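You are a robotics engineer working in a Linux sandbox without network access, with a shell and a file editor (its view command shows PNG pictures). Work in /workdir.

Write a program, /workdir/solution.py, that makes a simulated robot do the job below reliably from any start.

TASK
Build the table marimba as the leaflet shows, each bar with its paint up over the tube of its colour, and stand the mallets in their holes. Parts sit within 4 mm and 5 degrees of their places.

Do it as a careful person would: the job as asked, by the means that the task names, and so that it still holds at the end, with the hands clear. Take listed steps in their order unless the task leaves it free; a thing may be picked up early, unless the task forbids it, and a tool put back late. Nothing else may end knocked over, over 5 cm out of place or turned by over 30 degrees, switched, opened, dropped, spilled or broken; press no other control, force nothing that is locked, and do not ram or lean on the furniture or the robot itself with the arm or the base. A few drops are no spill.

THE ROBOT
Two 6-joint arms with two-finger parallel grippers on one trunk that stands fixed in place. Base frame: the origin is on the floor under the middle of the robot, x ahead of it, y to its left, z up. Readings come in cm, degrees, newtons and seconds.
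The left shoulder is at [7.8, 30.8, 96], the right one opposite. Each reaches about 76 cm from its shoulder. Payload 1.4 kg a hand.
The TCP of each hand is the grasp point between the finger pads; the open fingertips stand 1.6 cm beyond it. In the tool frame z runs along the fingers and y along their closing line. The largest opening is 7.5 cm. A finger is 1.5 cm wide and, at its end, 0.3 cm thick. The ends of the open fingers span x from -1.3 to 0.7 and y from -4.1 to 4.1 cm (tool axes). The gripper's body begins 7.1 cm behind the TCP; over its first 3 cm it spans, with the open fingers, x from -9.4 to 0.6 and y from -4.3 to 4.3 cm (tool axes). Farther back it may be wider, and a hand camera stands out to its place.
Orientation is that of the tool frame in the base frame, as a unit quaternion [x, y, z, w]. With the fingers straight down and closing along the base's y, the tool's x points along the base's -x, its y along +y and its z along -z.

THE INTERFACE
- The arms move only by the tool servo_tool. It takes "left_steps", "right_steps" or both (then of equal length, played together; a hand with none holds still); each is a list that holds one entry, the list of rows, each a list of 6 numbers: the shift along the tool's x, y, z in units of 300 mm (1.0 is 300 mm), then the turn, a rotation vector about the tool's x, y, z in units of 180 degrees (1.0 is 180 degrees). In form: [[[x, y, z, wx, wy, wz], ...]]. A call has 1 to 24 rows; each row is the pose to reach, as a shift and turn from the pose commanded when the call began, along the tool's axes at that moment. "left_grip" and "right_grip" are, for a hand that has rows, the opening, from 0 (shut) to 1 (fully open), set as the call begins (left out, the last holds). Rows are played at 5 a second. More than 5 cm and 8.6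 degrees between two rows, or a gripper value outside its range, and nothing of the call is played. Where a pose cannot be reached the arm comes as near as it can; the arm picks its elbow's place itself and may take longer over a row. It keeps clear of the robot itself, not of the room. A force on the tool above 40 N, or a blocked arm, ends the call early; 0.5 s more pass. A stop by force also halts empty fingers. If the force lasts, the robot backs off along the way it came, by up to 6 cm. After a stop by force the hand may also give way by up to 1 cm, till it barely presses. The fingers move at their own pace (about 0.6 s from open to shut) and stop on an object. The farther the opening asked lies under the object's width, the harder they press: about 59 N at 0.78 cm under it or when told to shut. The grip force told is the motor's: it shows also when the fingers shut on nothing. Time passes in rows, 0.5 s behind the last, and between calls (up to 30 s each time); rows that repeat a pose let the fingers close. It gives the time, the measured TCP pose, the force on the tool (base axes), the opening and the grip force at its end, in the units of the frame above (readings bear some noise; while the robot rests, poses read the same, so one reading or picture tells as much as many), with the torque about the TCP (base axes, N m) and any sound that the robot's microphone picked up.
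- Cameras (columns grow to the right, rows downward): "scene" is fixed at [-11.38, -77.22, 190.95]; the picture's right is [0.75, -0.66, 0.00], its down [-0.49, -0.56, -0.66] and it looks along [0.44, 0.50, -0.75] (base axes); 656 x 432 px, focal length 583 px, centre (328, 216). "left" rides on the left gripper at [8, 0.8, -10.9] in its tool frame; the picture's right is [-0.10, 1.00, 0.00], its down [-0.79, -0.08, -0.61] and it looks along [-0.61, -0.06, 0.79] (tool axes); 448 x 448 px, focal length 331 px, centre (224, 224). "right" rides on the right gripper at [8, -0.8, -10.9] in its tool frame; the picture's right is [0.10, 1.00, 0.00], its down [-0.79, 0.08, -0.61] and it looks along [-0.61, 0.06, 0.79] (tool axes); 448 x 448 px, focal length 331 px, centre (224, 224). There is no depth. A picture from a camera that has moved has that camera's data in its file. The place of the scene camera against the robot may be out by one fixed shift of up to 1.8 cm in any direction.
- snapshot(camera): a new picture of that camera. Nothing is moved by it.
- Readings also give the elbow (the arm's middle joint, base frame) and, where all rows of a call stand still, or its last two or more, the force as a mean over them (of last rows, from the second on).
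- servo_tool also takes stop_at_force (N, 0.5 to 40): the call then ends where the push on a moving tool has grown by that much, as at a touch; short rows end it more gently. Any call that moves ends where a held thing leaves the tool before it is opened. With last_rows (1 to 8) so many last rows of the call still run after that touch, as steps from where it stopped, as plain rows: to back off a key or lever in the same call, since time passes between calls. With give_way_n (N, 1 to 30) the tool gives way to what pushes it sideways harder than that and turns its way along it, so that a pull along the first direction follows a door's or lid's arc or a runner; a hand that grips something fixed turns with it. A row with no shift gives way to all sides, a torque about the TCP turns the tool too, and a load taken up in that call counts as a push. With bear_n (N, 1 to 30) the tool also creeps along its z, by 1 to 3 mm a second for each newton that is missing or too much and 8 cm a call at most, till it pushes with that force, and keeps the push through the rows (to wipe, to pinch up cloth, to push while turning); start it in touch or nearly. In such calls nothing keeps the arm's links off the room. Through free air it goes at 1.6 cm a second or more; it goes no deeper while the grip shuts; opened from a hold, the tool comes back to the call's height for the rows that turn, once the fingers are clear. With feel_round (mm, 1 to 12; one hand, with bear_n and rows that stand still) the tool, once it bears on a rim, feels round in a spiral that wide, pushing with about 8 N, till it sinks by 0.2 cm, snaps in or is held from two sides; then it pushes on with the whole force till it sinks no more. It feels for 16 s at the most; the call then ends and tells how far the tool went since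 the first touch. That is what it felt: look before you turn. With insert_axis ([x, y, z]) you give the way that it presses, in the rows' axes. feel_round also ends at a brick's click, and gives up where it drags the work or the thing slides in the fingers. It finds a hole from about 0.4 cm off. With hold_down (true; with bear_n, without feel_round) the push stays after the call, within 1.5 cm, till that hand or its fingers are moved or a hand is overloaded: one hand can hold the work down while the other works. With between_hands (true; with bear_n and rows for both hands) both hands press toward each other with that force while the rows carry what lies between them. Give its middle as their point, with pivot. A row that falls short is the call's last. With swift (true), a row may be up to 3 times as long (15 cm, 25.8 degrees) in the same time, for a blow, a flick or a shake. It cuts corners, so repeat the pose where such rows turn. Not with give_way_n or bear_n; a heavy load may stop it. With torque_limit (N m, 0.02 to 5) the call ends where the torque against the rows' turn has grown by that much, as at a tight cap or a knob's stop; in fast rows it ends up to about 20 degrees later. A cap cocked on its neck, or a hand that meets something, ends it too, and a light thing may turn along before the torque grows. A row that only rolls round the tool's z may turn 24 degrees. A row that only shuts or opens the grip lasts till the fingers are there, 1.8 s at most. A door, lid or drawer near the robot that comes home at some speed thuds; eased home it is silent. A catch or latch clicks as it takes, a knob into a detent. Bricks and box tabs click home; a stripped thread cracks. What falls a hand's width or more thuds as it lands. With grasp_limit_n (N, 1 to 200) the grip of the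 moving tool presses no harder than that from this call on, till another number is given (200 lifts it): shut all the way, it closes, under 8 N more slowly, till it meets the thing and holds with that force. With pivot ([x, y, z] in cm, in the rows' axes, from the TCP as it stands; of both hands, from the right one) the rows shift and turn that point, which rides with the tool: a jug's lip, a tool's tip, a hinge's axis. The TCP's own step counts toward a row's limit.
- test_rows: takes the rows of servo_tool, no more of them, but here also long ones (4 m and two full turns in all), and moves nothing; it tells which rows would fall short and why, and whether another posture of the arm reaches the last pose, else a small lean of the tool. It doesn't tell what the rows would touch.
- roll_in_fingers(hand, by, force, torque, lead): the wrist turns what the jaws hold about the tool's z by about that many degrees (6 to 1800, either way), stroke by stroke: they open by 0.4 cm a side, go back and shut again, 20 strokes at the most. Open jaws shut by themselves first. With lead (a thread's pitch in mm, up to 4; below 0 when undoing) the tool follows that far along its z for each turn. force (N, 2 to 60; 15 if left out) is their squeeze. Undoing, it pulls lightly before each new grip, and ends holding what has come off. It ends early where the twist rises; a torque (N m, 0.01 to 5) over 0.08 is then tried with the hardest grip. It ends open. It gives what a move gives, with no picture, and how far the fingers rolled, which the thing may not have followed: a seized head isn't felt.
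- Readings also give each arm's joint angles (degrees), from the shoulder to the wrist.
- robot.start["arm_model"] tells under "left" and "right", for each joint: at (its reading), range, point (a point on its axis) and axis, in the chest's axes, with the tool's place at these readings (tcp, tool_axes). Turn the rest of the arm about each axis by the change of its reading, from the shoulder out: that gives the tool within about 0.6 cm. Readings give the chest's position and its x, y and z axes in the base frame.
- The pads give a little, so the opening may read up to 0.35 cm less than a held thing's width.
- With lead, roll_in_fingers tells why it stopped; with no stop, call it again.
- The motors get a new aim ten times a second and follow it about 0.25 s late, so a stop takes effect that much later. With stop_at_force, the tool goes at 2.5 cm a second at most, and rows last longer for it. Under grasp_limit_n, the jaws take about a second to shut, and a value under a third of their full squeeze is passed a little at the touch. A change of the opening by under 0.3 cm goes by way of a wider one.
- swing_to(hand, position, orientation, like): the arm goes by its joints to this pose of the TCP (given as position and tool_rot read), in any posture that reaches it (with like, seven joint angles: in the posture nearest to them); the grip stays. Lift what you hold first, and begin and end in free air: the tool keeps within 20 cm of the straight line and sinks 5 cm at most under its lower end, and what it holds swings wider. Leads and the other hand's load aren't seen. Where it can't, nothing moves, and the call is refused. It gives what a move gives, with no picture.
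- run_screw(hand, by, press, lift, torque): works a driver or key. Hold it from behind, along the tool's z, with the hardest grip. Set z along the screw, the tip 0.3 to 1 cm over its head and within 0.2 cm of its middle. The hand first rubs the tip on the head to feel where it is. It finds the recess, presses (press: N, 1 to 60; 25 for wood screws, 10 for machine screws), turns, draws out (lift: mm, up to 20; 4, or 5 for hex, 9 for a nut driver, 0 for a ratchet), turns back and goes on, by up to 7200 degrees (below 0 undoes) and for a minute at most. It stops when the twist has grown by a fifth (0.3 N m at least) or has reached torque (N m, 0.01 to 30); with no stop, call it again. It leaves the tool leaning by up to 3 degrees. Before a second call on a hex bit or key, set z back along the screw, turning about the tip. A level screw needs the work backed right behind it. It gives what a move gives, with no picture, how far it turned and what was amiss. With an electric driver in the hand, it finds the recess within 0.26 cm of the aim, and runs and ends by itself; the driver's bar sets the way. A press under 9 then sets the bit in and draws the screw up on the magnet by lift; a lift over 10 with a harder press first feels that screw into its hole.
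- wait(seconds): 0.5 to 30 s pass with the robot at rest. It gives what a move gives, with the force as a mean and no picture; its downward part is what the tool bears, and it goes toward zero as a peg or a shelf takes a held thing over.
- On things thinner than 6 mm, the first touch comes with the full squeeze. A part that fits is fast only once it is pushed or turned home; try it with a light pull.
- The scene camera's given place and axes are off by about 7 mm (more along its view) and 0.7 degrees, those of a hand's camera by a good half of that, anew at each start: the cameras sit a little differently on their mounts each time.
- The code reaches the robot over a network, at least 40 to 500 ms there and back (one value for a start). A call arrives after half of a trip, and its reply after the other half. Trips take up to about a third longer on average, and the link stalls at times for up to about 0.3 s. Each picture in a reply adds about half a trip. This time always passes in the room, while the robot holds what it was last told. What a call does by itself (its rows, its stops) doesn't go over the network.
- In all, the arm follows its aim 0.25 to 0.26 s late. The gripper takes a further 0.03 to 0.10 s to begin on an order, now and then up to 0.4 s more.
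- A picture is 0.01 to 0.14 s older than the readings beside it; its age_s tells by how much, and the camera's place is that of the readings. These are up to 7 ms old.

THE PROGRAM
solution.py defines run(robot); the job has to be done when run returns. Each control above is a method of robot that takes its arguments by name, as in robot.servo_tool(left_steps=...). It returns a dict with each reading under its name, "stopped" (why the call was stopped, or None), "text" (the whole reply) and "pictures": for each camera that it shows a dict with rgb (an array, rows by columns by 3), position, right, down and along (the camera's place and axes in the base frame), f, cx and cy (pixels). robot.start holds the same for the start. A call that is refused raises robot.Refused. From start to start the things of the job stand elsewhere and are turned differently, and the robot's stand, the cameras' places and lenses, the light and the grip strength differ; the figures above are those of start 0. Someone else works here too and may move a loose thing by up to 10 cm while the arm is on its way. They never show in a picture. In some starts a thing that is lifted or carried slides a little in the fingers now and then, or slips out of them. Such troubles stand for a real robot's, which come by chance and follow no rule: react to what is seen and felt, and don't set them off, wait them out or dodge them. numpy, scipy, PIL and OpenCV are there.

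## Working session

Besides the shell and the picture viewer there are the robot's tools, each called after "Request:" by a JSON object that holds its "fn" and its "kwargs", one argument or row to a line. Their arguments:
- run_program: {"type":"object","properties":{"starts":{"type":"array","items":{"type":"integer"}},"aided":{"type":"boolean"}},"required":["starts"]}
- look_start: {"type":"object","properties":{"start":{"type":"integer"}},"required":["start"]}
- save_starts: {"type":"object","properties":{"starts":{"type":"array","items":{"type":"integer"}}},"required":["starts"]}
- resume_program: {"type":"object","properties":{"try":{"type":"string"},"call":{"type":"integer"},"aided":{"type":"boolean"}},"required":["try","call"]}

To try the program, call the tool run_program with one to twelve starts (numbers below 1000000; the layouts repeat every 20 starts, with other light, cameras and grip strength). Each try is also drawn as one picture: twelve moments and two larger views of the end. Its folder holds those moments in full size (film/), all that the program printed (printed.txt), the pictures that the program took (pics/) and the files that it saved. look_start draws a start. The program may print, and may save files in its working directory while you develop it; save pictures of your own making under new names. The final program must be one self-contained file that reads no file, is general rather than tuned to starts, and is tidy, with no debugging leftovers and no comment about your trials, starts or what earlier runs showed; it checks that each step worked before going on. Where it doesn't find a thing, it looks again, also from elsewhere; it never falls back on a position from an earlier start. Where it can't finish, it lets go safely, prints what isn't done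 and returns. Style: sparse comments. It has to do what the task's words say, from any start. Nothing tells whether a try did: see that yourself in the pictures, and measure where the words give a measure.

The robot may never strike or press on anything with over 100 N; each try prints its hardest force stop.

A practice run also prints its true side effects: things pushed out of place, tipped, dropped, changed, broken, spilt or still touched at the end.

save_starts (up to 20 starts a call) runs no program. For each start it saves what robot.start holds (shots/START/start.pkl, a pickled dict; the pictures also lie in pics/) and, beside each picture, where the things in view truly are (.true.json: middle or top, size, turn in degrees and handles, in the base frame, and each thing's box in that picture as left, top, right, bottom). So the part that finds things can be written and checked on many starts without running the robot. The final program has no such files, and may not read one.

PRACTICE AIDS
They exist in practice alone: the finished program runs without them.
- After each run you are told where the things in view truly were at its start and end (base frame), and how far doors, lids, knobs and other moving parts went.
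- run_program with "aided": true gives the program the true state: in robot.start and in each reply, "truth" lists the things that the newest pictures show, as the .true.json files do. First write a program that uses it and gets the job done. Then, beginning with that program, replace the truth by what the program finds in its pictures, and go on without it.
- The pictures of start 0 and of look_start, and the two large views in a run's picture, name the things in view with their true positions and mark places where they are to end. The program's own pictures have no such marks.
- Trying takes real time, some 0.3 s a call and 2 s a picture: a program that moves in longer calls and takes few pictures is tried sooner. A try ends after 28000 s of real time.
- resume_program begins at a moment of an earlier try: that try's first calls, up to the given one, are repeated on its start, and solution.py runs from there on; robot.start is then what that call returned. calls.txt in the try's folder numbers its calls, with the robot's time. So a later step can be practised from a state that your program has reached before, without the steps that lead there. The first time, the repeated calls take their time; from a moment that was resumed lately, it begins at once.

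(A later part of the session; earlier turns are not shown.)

```bash
cd /workdir/dev; ls; ls src; wc -l src/*; cat build.py; cat src/a_geo.py src/b_shapes.py
```

```text
an7.py
arm1.py
ba.py
base0.py
base1.py
build.py
e1.py
e2.py
e3.py
fit0.py
grid.py
hooks.py
kin.py
lay.py
m.py
mod0.py
mont.py
pv.py
r1.py
show.py
src
t1.py
t2.py
t3.py
t4.py
t5.py
t6.py
t7.py
t_c.py
t_fing.py
t_fing2.py
t_geo.py
t_w.py
v1.py
vis0.py
x1.py
x2.py
a_geo.py
b_shapes.py
c_view.py
d_belief.py
e_arm.py
f_world.py
g_motion.py
  132 src/a_geo.py
  221 src/b_shapes.py
  158 src/c_view.py
  104 src/d_belief.py
   88 src/e_arm.py
  139 src/f_world.py
  156 src/g_motion.py
  998 total
import glob,sys
def source(): return ''.join(open(f).read() for f in sorted(glob.glob('/workdir/dev/src/[a-z]_*.py')))
open('/workdir/dev/m.py','w').write(source())
if len(sys.argv)>1:
    s=source()
    if sys.argv[1]!='final': s+='\n\n'+open('/workdir/dev/hooks.py').read()+'\n\n'+''.join(open('/workdir/dev/'+f).read() for f in sys.argv[1:] if f!='dev')
    open('/workdir/solution.py','w').write(s)
"""Builds the table marimba in the leaflet's order: tubes, rails, bars, mallets.

Lengths are in cm and angles in degrees. Poses are 4 x 4 matrices, or stacks of them.
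"""
import itertools
from collections import namedtuple

import cv2
import numpy as np
from scipy.spatial import ConvexHull
from scipy.spatial.transform import Rotation

X, Y, Z = 0, 1, 2
RAD = np.pi / 180
RANDOM = np.random.default_rng(1)


# ---------------------------------------------------------------- poses

def shift(x=0.0, y=0.0, z=0.0):
    p = np.stack(np.broadcast_arrays(x, y, z), -1)
    T = np.zeros(p.shape[:-1] + (4, 4)) + np.eye(4)
    T[..., :3, 3] = p
    return T


def turn(axis, degrees):
    a, i, j = np.radians(degrees), (axis + 1) % 3, (axis + 2) % 3
    T = np.zeros(np.shape(a) + (4, 4)) + np.eye(4)
    T[..., i, i] = T[..., j, j] = np.cos(a)
    T[..., j, i], T[..., i, j] = np.sin(a), -np.sin(a)
    return T


def pose(rotation, position):
    T = shift(*np.moveaxis(np.asarray(position, float), -1, 0))
    T[..., :3, :3] = rotation.as_matrix()
    return T


def inv(T):
    return np.linalg.inv(T)


def place(T, points):
    return np.asarray(points, float) @ np.swapaxes(T[..., :3, :3], -1, -2) + (T[..., None, :3, 3] if T.ndim > 2 else T[:3, 3])


def exp(twist):
    return pose(Rotation.from_rotvec(twist[..., 3:] * RAD), twist[..., :3])


def log(T):
    return np.concatenate([T[..., :3, 3], Rotation.from_matrix(T[..., :3, :3]).as_rotvec() / RAD], -1)


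def adjoint(T):
    R = T[:3, :3]
    return np.block([[R, np.cross(T[:3, 3], R.T).T * RAD], [np.zeros((3, 3)), R]])


def norm(v):
    return np.linalg.norm(v, axis=-1)


def unit(v):
    return v / np.maximum(norm(v), 1e-9)[..., None]


def yaw_of(T):
    return np.arctan2(T[..., Y, X], T[..., X, X]) / RAD


def lean_of(T):
    return np.arccos(np.clip(T[..., Z, Z], -1, 1)) / RAD


def between(A, B, steps):
    """Poses on the straight way from A to B, at the fractions in steps."""
    return A @ exp(np.outer(steps, log(inv(A) @ B)))


def grid(*axes):
    return [a.ravel() for a in np.meshgrid(*axes, indexing='ij')]


DOWN = turn(Y, 180)


def reaching(heading, tilt):
    """Tool attitude with level jaws, the fingers leaning from straight down toward the heading."""
    return turn(Z, heading) @ turn(Y, -np.asarray(tilt, float)) @ DOWN


# ---------------------------------------------------------------- arm kinematics

UPPER, FORE, WRIST = 26.4, 25.22, 7.4
TOOL = DOWN @ shift(4.4, 0, 16.63)
JOINT_AXES = (Z, Y, Y, Y, X, Z)
JOINT_LOW = np.array([-100, -40, 0, -74, -88, -118])
JOINT_HIGH = np.array([100, 118, 160, 101, 88, 118])
LINKS = (np.eye(4), shift(x=2), shift(z=UPPER), shift(z=FORE), DOWN @ shift(z=-WRIST), np.eye(4))


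def joint_frames(base, q):
    frames, T = [], base
    for k, axis in enumerate(JOINT_AXES):
        T = T @ LINKS[k] @ turn(axis, q[..., k])
        frames.append(T)
    return frames + [T @ TOOL]


def forward(base, q):
    return joint_frames(base, q)[-1]


def inverse(base, T):
    """Joint angles for a tool pose, and the room left to the nearest limit (below 0: out of reach)."""
    W = inv(base) @ T @ inv(TOOL)
    yaw = np.arctan2(W[..., Y, 3], W[..., X, 3]) / RAD
    W = turn(Z, -yaw) @ W
    swing = -np.arcsin(np.clip(W[..., Y, Z], -1, 1)) / RAD
    pitch = np.arctan2(-W[..., X, Z], -W[..., Z, Z]) % (2 * np.pi)
    roll = np.arctan2(W[..., Y, X], W[..., Y, Y]) / RAD
    out, up = W[..., X, 3] - 2 - WRIST * np.sin(pitch), W[..., Z, 3] - WRIST * np.cos(pitch)
    span = np.hypot(out, up)
    bend = np.arccos(np.clip((span ** 2 - UPPER ** 2 - FORE ** 2) / (2 * UPPER * FORE), -1, 1))
    lift = np.arctan2(out, up) - np.arctan2(FORE * np.sin(bend), UPPER + FORE * np.cos(bend))
    q = np.stack([yaw, lift / RAD, bend / RAD, (pitch - lift - bend) / RAD, swing, roll], -1)
    return q, np.minimum(np.minimum(q - JOINT_LOW, JOINT_HIGH - q)[..., [0, 1, 3, 4, 5]].min(-1),
                         np.minimum(5 * (UPPER + FORE - span), JOINT_HIGH[2] - q[..., 2]))


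# ---------------------------------------------------------------- shapes

PAINTS = ('red', 'orange', 'yellow', 'green', 'teal', 'blue', 'purple', 'white')
SLOT_Y = (3.5 - np.arange(8)) * 4.4
SHELF_TOP, BOARD_TOP, BOARD_Y, DOWEL_TOP = 9.38, 11.05, 20.0, 12.45
DOWEL_X = {1: 5.48, -1: 3.48}
TUBE_HEIGHT = (7.85, 6.95, 6.15, 5.85, 5.15, 4.65, 4.2, 3.9)
COLLAR, COLLAR_RADIUS = 1.37, 1.95
RAIL_TOP, FELT_TOP, PIN_TOP, END_PIN = 1.5, 1.75, 3.9, 15.42
BAR_LENGTH = 19 - 0.8 * np.arange(8)
BAR_WIDTH, BAR_TOP = 3.6, 1.15
MALLET_HALF, MALLET_HEAD, MALLET_LEVEL = 9.4, 8.18, 2.3
FACES = 14


def ring(radius, z, count, x=0.0, y=0.0):
    a = np.arange(count) * 2 * np.pi / count
    return np.c_[x + radius * np.cos(a), y + radius * np.sin(a), np.full(count, z)]


def corners(x0, x1, y0, y1, z):
    return np.array([[x0, y0, z], [x1, y0, z], [x1, y1, z], [x0, y1, z]], float)


class Solids:
    """Convex bodies, each as its planes and a ball round it."""

    def __init__(self, planes=(), balls=()):
        self.planes, self.balls = np.reshape(planes, (-1, FACES, 4)), np.reshape(balls, (-1, 4))

    @staticmethod
    def hull(points):
        planes = np.unique(ConvexHull(points).equations.round(5), axis=0)
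        assert len(planes) <= FACES
        middle = (points.min(0) + points.max(0)) / 2
        return Solids(np.resize(planes, (FACES, 4)), [*middle, norm(points - middle).max()])

    @staticmethod
    def join(many):
        many = [Solids(), *many]
        return Solids(np.concatenate([s.planes for s in many]), np.concatenate([s.balls for s in many]))

    def moved(self, T, grow=0.0):
        return Solids(self.planes @ inv(T) - [0, 0, 0, grow], np.c_[place(T, self.balls[:, :3]), self.balls[:, 3] + grow])

    def hide(self, points):
        """Which points are hidden from an eye at the origin."""
        centre, radius = self.balls[:, :3], self.balls[:, 3]
        along = unit(points) @ centre.T
        i, k = np.nonzero(((centre ** 2).sum(1) - along ** 2 < radius ** 2) & (along - radius < norm(points)[:, None]))
        rate = (self.planes[k, :, :3] @ points[i, :, None])[..., 0]
        t = -(self.planes[k, :, 3] + 0.03) / np.where(abs(rate) < 1e-9, 1e-9, rate)
        hit = np.where(rate < 0, t, 0).max(1, initial=0) < np.where(rate >= 0, t, 1).min(1, initial=1)
        return np.bincount(i[hit], minlength=len(points)) > 0

    def distance(self, points, radii, most=3.0):
        """The least gap between the bodies and each set of balls in a stack."""
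        flat = points.reshape(-1, 3)
        radii = np.broadcast_to(radii, points.shape[:-1]).ravel()
        gap = np.full(len(flat), most)
        low, high = flat.min(0), flat.max(0)
        for planes, ball in zip(self.planes, self.balls):
            if norm(ball[:3] - np.clip(ball[:3], low, high)) < ball[3] + radii.max() + most:
                i = np.nonzero(((flat - ball[:3]) ** 2).sum(1) < (ball[3] + radii + most) ** 2)[0]
                gap[i] = np.minimum(gap[i], (planes[:, :3] @ flat[i].T + planes[:, 3:]).max(0) - radii[i])
        return gap.reshape(points.shape[:-1]).min(-1)


class Shape:
    """What a thing shows (edges, round outlines, coloured spots) and the room that it fills."""

    def __init__(self):
        self.edges, self.rods, self.balls = np.zeros((0, 2, 3)), [], []
        self.spots, self.colours = np.zeros((0, 3)), np.zeros(0, str)
        self.solids, self.fences, self.skin = Solids(), Solids(), np.zeros((0, 3))

    def path(self, points, closed=True, step=0.25):
        points = np.asarray(points, float)
        for a, b in list(zip(points, np.roll(points, -1, 0)))[:None if closed else -1]:
            n = max(1, round(norm(b - a) / step))
            middles = a + np.outer((np.arange(n) + 0.5) / n, b - a)
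            self.edges = np.r_[self.edges, np.stack([middles, np.tile((b - a) / n, (n, 1))], 1)]

    def circle(self, radius, z, count=32, x=0.0, y=0.0):
        self.path(ring(radius / np.cos(np.pi / count), z, count, x, y), step=9)

    def fill(self, points, opaque=True):
        if opaque:
            self.solids = Solids.join([self.solids, Solids.hull(points)])
        self.fences = Solids.join([self.fences, Solids.hull(points)])
        self.skin = np.r_[self.skin, points]

    def prism(self, base, height, step=0.25):
        top = base + [0, 0, height]
        self.fill(np.r_[base, top])
        self.path(base, step=step)
        self.path(top, step=step)
        for a, b in zip(base, top):
            self.path([a, b], False)

    def rod(self, radius, z0, z1, x=0.0, y=0.0, opaque=None):
        count = max(3, round((z1 - z0) / 0.3))
        self.rods += [(x, y, z0 + (z1 - z0) * (k + 0.5) / count, radius, (z1 - z0) / count) for k in range(count)]
        if opaque is not None:
            self.fill(np.r_[ring(radius, z0, 12, x, y), ring(radius, z1, 12, x, y)], opaque)

    def paint(self, colour, points):
        self.spots, self.colours = np.r_[self.spots, points], np.r_[self.colours, [colour] * len(points)]

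    def outline(self, eye):
        """Edge points and the step along the edge at each, as seen from the eye."""
        found = [self.edges]
        if self.rods:
            rods = np.array(self.rods)
            to_eye = (eye - rods[:, :3]) * [1, 1, 0]
            c = np.minimum(rods[:, 3] / norm(to_eye), 1)[:, None]
            for side in (1, -1):
                out = c * unit(to_eye) + side * np.sqrt(1 - c * c) * np.cross([0, 0, 1], unit(to_eye))
                found.append(np.stack([rods[:, :3] + rods[:, 3:4] * out, rods[:, 4:] * [0, 0, side]], 1))
        for centre, radius in self.balls:
            c, to_eye = radius / norm(eye - centre), unit(eye - centre)
            u = unit(np.cross(to_eye, [0.3, 0.5, 0.8]))
            out = ring(radius * np.sqrt(max(1 - c * c, 0)), 0, 32) @ [u, np.cross(to_eye, u), to_eye]
            found.append(np.stack([centre + c * radius * to_eye + out, np.cross(to_eye, out) * np.pi / 16], 1))
        return np.moveaxis(np.concatenate(found), 1, 0)


def frame_shape():
    s = Shape()
    for side, half in ((1, 7.63), (-1, 5.64)):
        s.prism(corners(-half, half, side * 19, side * 21, 0), BOARD_TOP, 0.35)
        s.circle(0.55, BOARD_TOP, 16, 0, side * BOARD_Y)
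        for x in (DOWEL_X[side], -DOWEL_X[side]):
            s.rod(0.3, BOARD_TOP, DOWEL_TOP - 0.3, x, side * BOARD_Y)
            s.fill(np.r_[ring(0.35, BOARD_TOP, 4, x, side * BOARD_Y), ring(0.35, DOWEL_TOP, 4, x, side * BOARD_Y)], False)
        s.paint('wood', [[-half, side * BOARD_Y, z] for z in (2, 5, 8, 10)])
    s.prism(corners(-2.8, 2.8, -19, 19, SHELF_TOP - 0.95), 0.95, 0.5)
    s.prism(corners(-4.92, 4.92, -19, 19, 0), 1.35, 0.6)
    front = np.array([[1, 0, 0, 0], [-0.05, 1, 0, 0], [0, 0, 1, 0], [-6.38, 0, 0, 1]]).T
    s.prism(place(front, corners(0, 0.93, -19, 19, 7.3)), 3.03, 0.5)
    for k, y in enumerate(SLOT_Y):
        s.circle(1.73 - 0.05 * k, SHELF_TOP, 32, 0, y)
        diamond = np.array([[0, 1.58, 0], [0, 0, 1.02], [0, -1.58, 0], [0, 0, -1.02]])
        s.path(place(front, diamond + [0, y, 8.69]), step=0.35)
        s.paint(PAINTS[k], place(front, diamond * 0.35 + [0, y, 8.69]))
        s.paint('wood', [[-3.5, y, 1.35]])
    return s


def tube_shape(k):
    s, top = Shape(), TUBE_HEIGHT[k]
    for radius, z in ((COLLAR_RADIUS, top), (1.375 - 0.05 * k, top), (COLLAR_RADIUS, top - COLLAR), (1.62 - 0.05 * k, 0)):
        s.circle(radius, z)
    s.rod(COLLAR_RADIUS, top - COLLAR, top, opaque=True)
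    s.rod(1.68 - 0.05 * k, 0.2, top - COLLAR, opaque=True)
    s.paint(PAINTS[k], np.r_[ring(1.65 - 0.025 * k, top, 10), ring(COLLAR_RADIUS, top - 0.6, 10)])
    s.paint('bamboo', np.r_[ring(1.68 - 0.05 * k, (top - COLLAR) / 2, 6), ring(1.68 - 0.05 * k, 0.7, 6), [[0, 0, top]]])
    return s


def rail_shape():
    s = Shape()
    s.prism(corners(-0.7, 0.7, -21.3, 21.3, 0), RAIL_TOP, 0.4)
    s.path(corners(-0.55, 0.55, -18, 18, FELT_TOP), step=0.4)
    s.fill(np.r_[corners(-0.55, 0.55, -18, 18, RAIL_TOP), corners(-0.55, 0.55, -18, 18, FELT_TOP)])
    for side in (1, -1):
        s.circle(0.33, RAIL_TOP, 12, 0, side * 20.03)
        s.paint('wood', [[x, side * y, RAIL_TOP] for x in (-0.45, 0.45) for y in (18.6, 19.3, 20.8)])
    for y in SLOT_Y * END_PIN / SLOT_Y[0]:
        s.rod(0.15, FELT_TOP, PIN_TOP - 0.2, 0, y)
        s.fill(np.r_[ring(0.2, FELT_TOP, 4, 0, y), ring(0.2, PIN_TOP, 4, 0, y)], False)
        s.paint('felt', [[0, y - 1.4, FELT_TOP], [0, y + 1.4, FELT_TOP]])
    return s


def bar_shape(k):
    s, half, w = Shape(), BAR_LENGTH[k] / 2, BAR_WIDTH / 2
    s.prism(corners(-half, half, -w, w, 0), BAR_TOP)
    for side in (1, -1):
        s.path([[side * (half - 2.4), -w, BAR_TOP], [side * (half - 2.4), w, BAR_TOP]], False)
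        s.circle(0.26, BAR_TOP, 10, side * 0.554 * half)
        s.paint(PAINTS[k], corners(side * (half - 1.8), side * (half - 0.6), -1.1, 1.1, BAR_TOP))
        s.paint('rosewood', corners(side * (half - 3.1), side * 1.5, -1.1, 1.1, BAR_TOP))
    return s


def mallet_shape():
    s = Shape()
    s.rod(0.5, 0.4 - MALLET_HALF, MALLET_HEAD - 1.2, opaque=True)
    s.balls = [(np.array([0, 0, MALLET_HEAD]), 1.22), (np.array([0, 0, 0.5 - MALLET_HALF]), 0.5)]
    s.fill(np.r_[ring(1.2, MALLET_HEAD, 6), [[0, 0, MALLET_HEAD - 1.2], [0, 0, MALLET_HEAD + 1.2]]])
    s.paint('rubber', np.r_[ring(1.2, MALLET_HEAD, 8), ring(0.85, MALLET_HEAD + 0.85, 6), ring(0.85, MALLET_HEAD - 0.85, 6)])
    s.paint('beech', np.concatenate([ring(0.5, z, 4) for z in (-8.5, -7, -3, 0, 3, 6.3)]))
    return s


def rest_shape():
    s = Shape()
    s.prism(corners(-6, 6, -1.55, 1.55, 0), 0.5)
    for x, y in itertools.product((-5.5, 5.5), (-1.05, 1.05)):
        s.prism(corners(x - 0.5, x + 0.5, y - 0.5, y + 0.5, 0.5), 2.1)
    s.paint('beech', np.r_[corners(-5.5, 5.5, -1.05, 1.05, 2.6), corners(-3, 3, -1.2, 1.2, 0.5)])
    return s


FINGER = np.array([[0.84, 2.27, -5.5], [0.57, 0.75, -1.15], [0.55, 0.27, 1.6], [0.47, 0.02, 1.6], [-0.55, 0.02, 1.6],
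                   [-1.68, 0.01, 0.37], [-3.1, 0.1, -1.33], [-6.1, 0.09, -3.83],
                   [0.6, 0.2, -5.5], [-7.5, 0.1, -5.5], [-7.5, 2.2, -5.5], [-0.55, 0.25, 1.6]])


def finger_shape(opening):
    s = Shape()
    for side in (1, -1):
        f = (FINGER + [0, opening / 2, 0]) * [1, side, 1]
        s.fill(f[[1, 2, 3, 4, 5, 6, 8, 11]])
        s.fill(f[[0, 1, 6, 7, 8, 9, 10]])
        s.path(f[:8], False, 0.12)
    s.fill(np.r_[corners(-9.4, 0.9, -7, 7, -5.6), corners(-9.4, 0.9, -7, 7, -13)])
    return s
```

```bash
cd /workdir/dev; cat src/c_view.py src/d_belief.py src/e_arm.py
```

```text
# ---------------------------------------------------------------- pictures

# hue and its spread; the range of saturation; the range of saturation plus brightness against the table (logarithms)
COLOURS = {
    'red': (4, 11, 0.3, 9, 0.5, 9), 'orange': (33, 8, 0.4, 9, 0.85, 9), 'yellow': (55, 8, 0.45, 9, 0.85, 9),
    'green': (145, 20, 0.25, 9, 0.1, 9), 'teal': (180, 11, 0.35, 9, 0.3, 9), 'blue': (207, 11, 0.3, 9, 0, 9),
    'purple': (275, 24, 0.22, 9, -0.2, 9), 'white': (0, 999, -1, 0.3, 0.38, 9), 'felt': (138, 20, 0.18, 9, -0.6, 0.6),
    'wood': (25, 11, 0.22, 0.9, -0.2, 0.95), 'rosewood': (-5, 25, 0.03, 0.5, -0.5, 0.7), 'bamboo': (53, 13, 0.12, 9, -1.5, 0.8),
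    'beech': (42, 8, 0.22, 0.7, 0.1, 1.1), 'rubber': (0, 999, -1, 0.28, -9, -0.15),
}

Fit = namedtuple('Fit', 'twist doubt length edges spots colour surprise')


def strength(change):
    grey = change.mean(-1)
    return np.sqrt(grey ** 2 + 4 * ((change - grey[..., None]) ** 2).mean(-1))


class View:
    """One picture, with the maps of edges and colours that shapes are matched against."""

    def __init__(self, picture):
        self.f, self.centre = picture['f'], np.array([picture['cx'], picture['cy']]) - 0.5
        self.image = cv2.GaussianBlur(picture['rgb'].astype(np.float32) + 20, (0, 0), 0.6)
        self.size = np.array(self.image.shape[1::-1])
        self.free = np.ones(self.image.shape[:2], np.uint8)
        self.tint, self.maps = np.zeros(3, np.float32), {}

    def project(self, points):
        return points[..., :2] / np.maximum(points[..., 2:], 0.5) * self.f + self.centre

    def rays(self, pixels):
        return np.c_[(pixels - self.centre) / self.f, np.ones(len(pixels))]

    def shows(self, points, border=4):
        pixels = self.project(points)
        return (points[..., Z] > 2) & (pixels > border).all(-1) & (pixels < self.size - 1 - border).all(-1)

    def index(self, points):
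        x, y = np.moveaxis(np.clip(self.project(points) + 0.5, 0, self.size - 1).astype(int), -1, 0)
        return y, x

    def cover(self, points):
        cv2.fillConvexPoly(self.free, cv2.convexHull(self.project(points).astype(np.int32)), 0)

    def neutral(self, chart):
        chart = chart * self.free
        chart[..., [0, -1], :] = chart[..., [0, -1]] = 0
        return chart

    def colour(self, name):
        """From -1 to 1: how much each pixel looks like the colour."""
        if 'hue' not in self.maps:
            r, g, b = cv2.split(np.log(self.image) - self.tint)
            u, v = r - (g + b) / 2, (g - b) * 0.866
            self.maps['hue'] = np.arctan2(v, u) / RAD, np.hypot(u, v), np.hypot(u, v) + np.maximum(np.maximum(r, g), b)
        if name not in self.maps:
            (hue, sat, glow), (mean, spread, s0, s1, l0, l1) = self.maps['hue'], COLOURS[name]
            room = np.minimum(2 * (1.25 - abs((hue - mean + 180) % 360 - 180) / spread), np.minimum(glow - l0, l1 - glow) / 0.12)
            self.maps[name] = self.neutral(np.clip(np.minimum(room, np.minimum(sat - s0, s1 - sat) / 0.07), -1, 1).astype(np.float32))
        return self.maps[name]

    def ridges(self, blur):
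        """Edges in eight directions, smeared, less their surroundings."""
        if 'edges' not in self.maps:
            r, g, b = cv2.split(np.log(self.image))
            slopes = [(cv2.Sobel(c, -1, 1, 0) / 8, cv2.Sobel(c, -1, 0, 1) / 8) for c in ((r + g + b) / 3, (r - b) * 0.8, (r + b - 2 * g) * 0.5)]
            xx, xy, yy = (sum(s[i] * s[j] for s in slopes) for i, j in ((0, 0), (0, 1), (1, 1)))
            across = [np.sqrt(abs(xx * c * c + xy * (2 * c * s) + yy * s * s)) for c, s, _ in ring(1, 0, 16)[:8].tolist()]
            self.maps['edges'] = [np.clip((across[k] - 1.2 * across[k - 4]) / 0.06, 0, 1) * self.free for k in range(8)]
        if blur not in self.maps:
            wide = [cv2.GaussianBlur(cv2.dilate(e, np.ones((2 * blur + 1,) * 2)), (0, 0), blur) for e in self.maps['edges']]
            self.maps[blur] = self.neutral(np.array([w - 0.7 * cv2.blur(w, (14 * blur + 1,) * 2) for w in wide]))
        return self.maps[blur]

    def edges(self, shape, T, others):
        """The shape's edge points in sight: places on it, pixels, normals in the picture, weights."""
        points, steps = shape.outline(inv(T)[:3, 3])
        seen = place(T, points)
        i = np.nonzero(self.shows(seen))[0]
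        i = i[~Solids.join([others, shape.solids.moved(T)]).hide(seen[i])]
        pixels = self.project(seen[i])
        along = (self.project(place(T, points[i] + steps[i] / 100)) - pixels) * 100
        return points[i], pixels, unit(along[:, ::-1] * [1, -1]), np.minimum(norm(along) / 4, 1)

    def spots(self, shape, T, others):
        seen = place(T, shape.spots)
        i = np.nonzero(self.shows(seen))[0]
        return i[~Solids.join([others, shape.solids.moved(T)]).hide(seen[i])]

    def colour_score(self, shape, spots, poses):
        """The sum of the spots' likeness to their colours, for each pose."""
        score = np.zeros(len(poses))
        for name in set(shape.colours[spots]):
            score += self.colour(name)[self.index(place(poses, shape.spots[spots][shape.colours[spots] == name]))].sum(1)
        return score

    def match(self, pixels, normals, reach):
        """The way along each normal to the likeliest edge, and that edge's strength."""
        k = np.arange(-reach - 0.5, reach + 0.6, 0.5)
        line = pixels[:, None] + k[:, None] * normals[:, None]
        strip = sum(cv2.remap(self.image, (line + side * normals[:, None, ::-1] * [1, -1]).astype(np.float32), None,
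                              cv2.INTER_LINEAR, borderMode=cv2.BORDER_REPLICATE) for side in (-1.2, 0, 1.2))
        g, k = strength((strip[:, 2:] - strip[:, :-2]) / strip.mean(1, keepdims=True)), k[1:-1]
        peaks = np.where((g[:, 1:-1] >= g[:, 2:]) & (g[:, 1:-1] > g[:, :-2]), g[:, 1:-1], 0)
        j = 1 + (np.minimum(peaks, 0.15 + 0.2 * peaks) * np.exp(-(k[1:-1] / reach) ** 2)).argmax(1)
        i = np.arange(len(pixels))
        left, middle, right = g[i, j - 1], g[i, j], g[i, j + 1]
        return k[j] + np.clip((left - right) / np.minimum(left - 2 * middle + right, -1e-6), -1, 1) / 4, peaks[i, j - 1]

    def slopes(self, T, points, normals):
        """How far each edge point moves along its normal for a small twist of the pose."""
        seen = place(T, points)
        pull = np.c_[normals, -(normals * seen[:, :2]).sum(1) / seen[:, Z]] * self.f / seen[:, 2:] @ T[:3, :3]
        return np.c_[pull, np.cross(points, pull) * RAD]

    def search(self, shape, T, doubt, others, seeded):
        """The twist of the pose, within the doubt, that lays the shape best on the edges and colours."""
        points, _, normals, weights = self.edges(shape, T, others)
        if weights.sum() < 8:
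            return np.zeros(6)
        slopes = self.slopes(T, points, normals) * np.sqrt(weights / weights.sum())[:, None]
        root = np.linalg.cholesky(np.linalg.inv(np.linalg.inv(doubt) + seeded * slopes.T @ slopes / 12))
        reach = np.linalg.norm(slopes @ root)
        i = np.searchsorted(np.cumsum(weights), (np.arange(140) + 0.5) / 140 * weights.sum())
        points, ways = points[i], np.round(np.arctan2(normals[i, 1], normals[i, 0]) / np.pi * 8).astype(int) % 8
        spots = self.spots(shape, T, others)
        best, scale, count = np.zeros((1, 6)), 1.0, 1200 if reach > 5 else 360
        while reach * scale > 0.7:
            tries = np.r_[best, np.repeat(best, count // len(best), 0) + RANDOM.normal(size=(count, 6)) * scale * 1.2]
            poses = T @ exp(tries @ root.T)
            score = 60 * self.ridges(3 if reach * scale > 5 else 1)[(ways, *self.index(place(poses, points)))].mean(1)
            score += self.colour_score(shape, spots, poses) * min(1, 16 / max(len(spots), 1)) - (tries ** 2).sum(1) / 2
            best, scale, count = tries[np.argsort(-score)[:20]], scale * 0.55, 360
        return root @ best[0]

    def fit(self, shape, T, doubt, others, seeded=False):
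        """Fits the shape near the pose; None if too little of it is in sight."""
        twist, trust = self.search(shape, T, doubt, others, seeded), np.linalg.inv(doubt)
        for reach in (4, 3, 2):
            now = T @ exp(twist)
            points, pixels, normals, weights = self.edges(shape, now, others)
            if weights.sum() < 8:
                return None
            gaps, peaks = self.match(pixels, normals, reach)
            slopes, step = self.slopes(now, points, normals), np.zeros(6)
            for _ in range(5):
                w = weights * np.minimum(peaks / 0.1, 1) / (1 + ((gaps - slopes @ step) * 3 / reach) ** 2) ** 2
                known = slopes.T @ (slopes * w[:, None]) + trust
                step = np.linalg.solve(known, slopes.T @ (w * gaps) - trust @ twist)
            twist = log(exp(twist) @ exp(step))
        hits = weights * np.minimum(peaks / 0.08, 1) * (abs(gaps - slopes @ step) < 0.8)
        spots = self.spots(shape, now, others)
        return Fit(twist, np.linalg.inv(known), weights.sum(), hits.sum() / weights.sum(), len(spots),
                   self.colour_score(shape, spots, now[None])[0] / max(len(spots), 1), twist @ trust @ twist)


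# ---------------------------------------------------------------- what is where

class Belief:
    """A Kalman filter over the errors of the arms, the cameras and the things."""

    def __init__(self):
        self.nodes, self.P = [], np.zeros((0, 0))

    def add(self, node):
        self.nodes.append(node)
        self.P = np.pad(self.P, (0, 6))
        return slice(len(self.P) - 6, len(self.P))

    def fade(self, slot, keep, noise):
        self.P[slot] *= keep
        self.P[:, slot] *= keep
        self.P[slot, slot] += noise

    def link(self, thing, camera):
        """How the errors bear on the thing's pose as the camera sees it, and the doubt about that pose."""
        A = adjoint(inv(thing.world())) @ (thing.jacobian() - camera.jacobian())
        return A, A @ self.P @ A.T + spread(0.02, 0.12)

    def learn(self, A, doubt, fit):
        gain = self.P @ A.T @ np.linalg.inv(doubt)
        self.P = self.P - gain @ (doubt - fit.doubt) @ gain.T
        self.P = (self.P + self.P.T) / 2
        change = gain @ fit.twist
        for node in self.nodes:
            node.correct(change[node.slot])


def spread(move, rotate):
    return np.diag(np.r_[np.broadcast_to(move, 3), np.broadcast_to(rotate, 3)] ** 2.0)


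class Node:
    """A pose that rides on another one."""

    def __init__(self, belief, parent, T, noise):
        self.belief, self.slot = belief, belief.add(self)
        self.attach(parent, T, noise)

    def attach(self, parent, T, noise):
        self.parent, self.T = parent, T
        self.belief.fade(self.slot, 0, noise)

    def loosen(self, noise):
        self.belief.fade(self.slot, 1, noise)

    def world(self):
        return self.parent.world() @ self.T if self.parent else self.T

    def jacobian(self):
        J = self.parent.jacobian() if self.parent else np.zeros((6, len(self.belief.P)))
        J[:, self.slot] = adjoint(self.world())
        return J

    def correct(self, change):
        self.T = self.T @ exp(change)


class Joints:
    """The tool's pose by the joint readings, their unknown offsets and the play of the first joint."""
    PLAY = 0.17

    def __init__(self, belief, base, q):
        self.belief, self.slot, self.base, self.q = belief, belief.add(self), base, q
        self.offset, self.play = np.zeros(6), 0.0
        belief.fade(self.slot, 0, np.diag([0.7, 0.8, 1.0, 2.5, 2.5, 2.5]) ** 2)

    def move(self, q):
        self.play = np.clip(self.play - (q[0] - self.q[0]), -self.PLAY, self.PLAY)
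        self.q = q

    def true(self):
        return self.q + self.offset + [self.play, 0, 0, 0, 0, 0]

    def world(self):
        return forward(self.base, self.true())

    def jacobian(self):
        J = np.zeros((6, len(self.belief.P)))
        J[:, self.slot] = np.array([adjoint(T)[:, 3 + a] for T, a in zip(joint_frames(self.base, self.true()), JOINT_AXES)]).T
        return J

    def correct(self, change):
        self.offset = self.offset + change


class Thing(Node):
    def __init__(self, belief, kind, number, shape):
        super().__init__(belief, None, np.eye(4), 0)
        self.kind, self.number, self.shape = kind, number, shape
        self.name = f'{PAINTS[number]} {kind}' if kind in ('tube', 'bar') else kind
        self.found, self.seat = False, None

    def set_on(self, parent, T, move, rotate):
        """Attaches it with doubts that are given along the parent's axes."""
        axes = np.kron(np.eye(2), T[:3, :3])
        self.attach(parent, T, axes.T @ spread(move, rotate) @ axes)
        self.found = True


# ---------------------------------------------------------------- arms

FULL_OPENING = 7.5
MOUNT_TURN = {1: (-28.47, -31.36, 91.82), -1: (-30.58, -27.7, 81.12)}
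DRAG = np.array([0.22, 0.8, 0.33, 0.44, 0.41, 0.35])  # joint friction: how far each joint trails its command
SAG = np.array([0, -0.11, 0, 0, 0, 0])


def camera_pose(picture):
    return pose(Rotation.from_matrix(np.c_[picture['right'], picture['down'], picture['along']]), picture['position'])


def tool_pose(reply, name):
    return pose(Rotation.from_quat(reply[name + '_tool_rot']), reply[name + '_position'])


def hand_balls(opening, side):
    """Balls (x, y, z, radius) that fill the hand, in the tool's frame."""
    edges = [(0, 1, 4), (1, 2, 5), (3, 8, 8), (4, 5, 3), (5, 7, 5), (11, 10, 6), (0, 10, 4)]
    finger = np.concatenate([np.linspace(FINGER[a], FINGER[b], n) for a, b, n in edges]) + [0, opening / 2, 0]
    body = np.c_[tuple(grid([-0.9, -4.4, -7.9], [-2.9, 0, 2.9], [-7.8, -11]))]
    balls = [np.c_[np.r_[finger, finger * [1, -1, 1]], np.zeros(2 * len(finger))], np.c_[body, np.full(len(body), 1.9)],
             [[8.4, 0.8 * side, -11.4, 1.7], [5.5, 0.4 * side, -12, 1.3], [2.5, 0, -12, 1.5], [-4.4, 0, -15.5, 4.2]]]
    return np.concatenate(balls)


class Arm:
    def __init__(self, belief, start, name):
        self.name, self.side = name, 1 if name == 'left' else -1
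        self.base = shift(6, 30 * self.side, 96)
        self.command = tool_pose(start, name)
        self.mount = exp(np.r_[8, 0.8 * self.side, -10.9, MOUNT_TURN[self.side]])
        self.joints = Joints(belief, self.base, inverse(self.base, self.command)[0])
        self.hand = Node(belief, self.joints, np.eye(4), spread(0.2, 0.3))
        self.camera = Node(belief, self.hand, self.mount, spread(0.4, 0.3))
        self.held, self.fingers_seen = None, 0
        self.read(start)

    def read(self, reply):
        self.opening, self.force = reply[self.name + '_width'], np.array(reply[self.name + '_force'])
        self.moved_to(tool_pose(reply, self.name))

    def moved_to(self, reading):
        """Takes a new reading. What the offsets don't explain is known less well the farther the arm went."""
        q = inverse(self.base, reading)[0]
        way = abs(q - self.joints.q).max()
        keep = np.exp(-way / 30 - min(way, 0.5) / 25)
        self.joints.move(q)
        self.hand.T = exp(keep * log(self.hand.T))
        self.hand.belief.fade(self.hand.slot, keep, (1 - keep ** 2) * spread(0.2, 0.3))

    def pose(self):
        return self.hand.world()

    def solve(self, T):
        """True joint angles for true hand poses, and the room to the limits of the motors."""
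        q, room = inverse(self.base, T @ inv(self.hand.T))
        motor = q - self.joints.offset
        room = np.minimum(room, np.minimum(motor - JOINT_LOW, JOINT_HIGH - motor)[..., [0, 1, 3, 4, 5]].min(-1))
        return q, room

    def at(self, q):
        return forward(self.base, q) @ self.hand.T

    def balls(self, T, opening=None):
        """Centres and radii of the balls that fill the arm at a stack of hand poses."""
        hand = hand_balls(self.opening if opening is None else opening, self.side)
        frames = joint_frames(self.base, self.solve(T)[0])
        elbow, wrist, swivel = (frames[k][..., :3, 3] for k in (2, 3, 4))
        links = [swivel, (swivel + wrist) / 2] + [wrist + (elbow - wrist) * t for t in np.linspace(0, 1, 6)]
        return np.concatenate([place(T, hand[:, :3]), np.stack(links, -2)], -2), np.r_[hand[:, 3], [4.2] * len(links)]

    def commands(self, path):
        """Tool poses to command for a path of true joint angles. They lead by the friction and end by easing off."""
        way, true, play = [], self.joints.true(), np.array([self.joints.play, 0, 0, 0, 0, 0])
        lead = np.zeros(6)
        for q in path:
            going = abs(q - true) > 0.02
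            lead = np.where(going, np.sign(q - true), lead)
            true = np.where(going, q, true)
            play[0] = -Joints.PLAY * lead[0] if going[0] else play[0]
            motor = true - self.joints.offset - play + SAG
            way.append(motor + lead * DRAG)
        way = np.array(way + [way[-1], motor])
        way[:, 2] = np.maximum(way[:, 2], 4)
        return forward(self.base, way)
```

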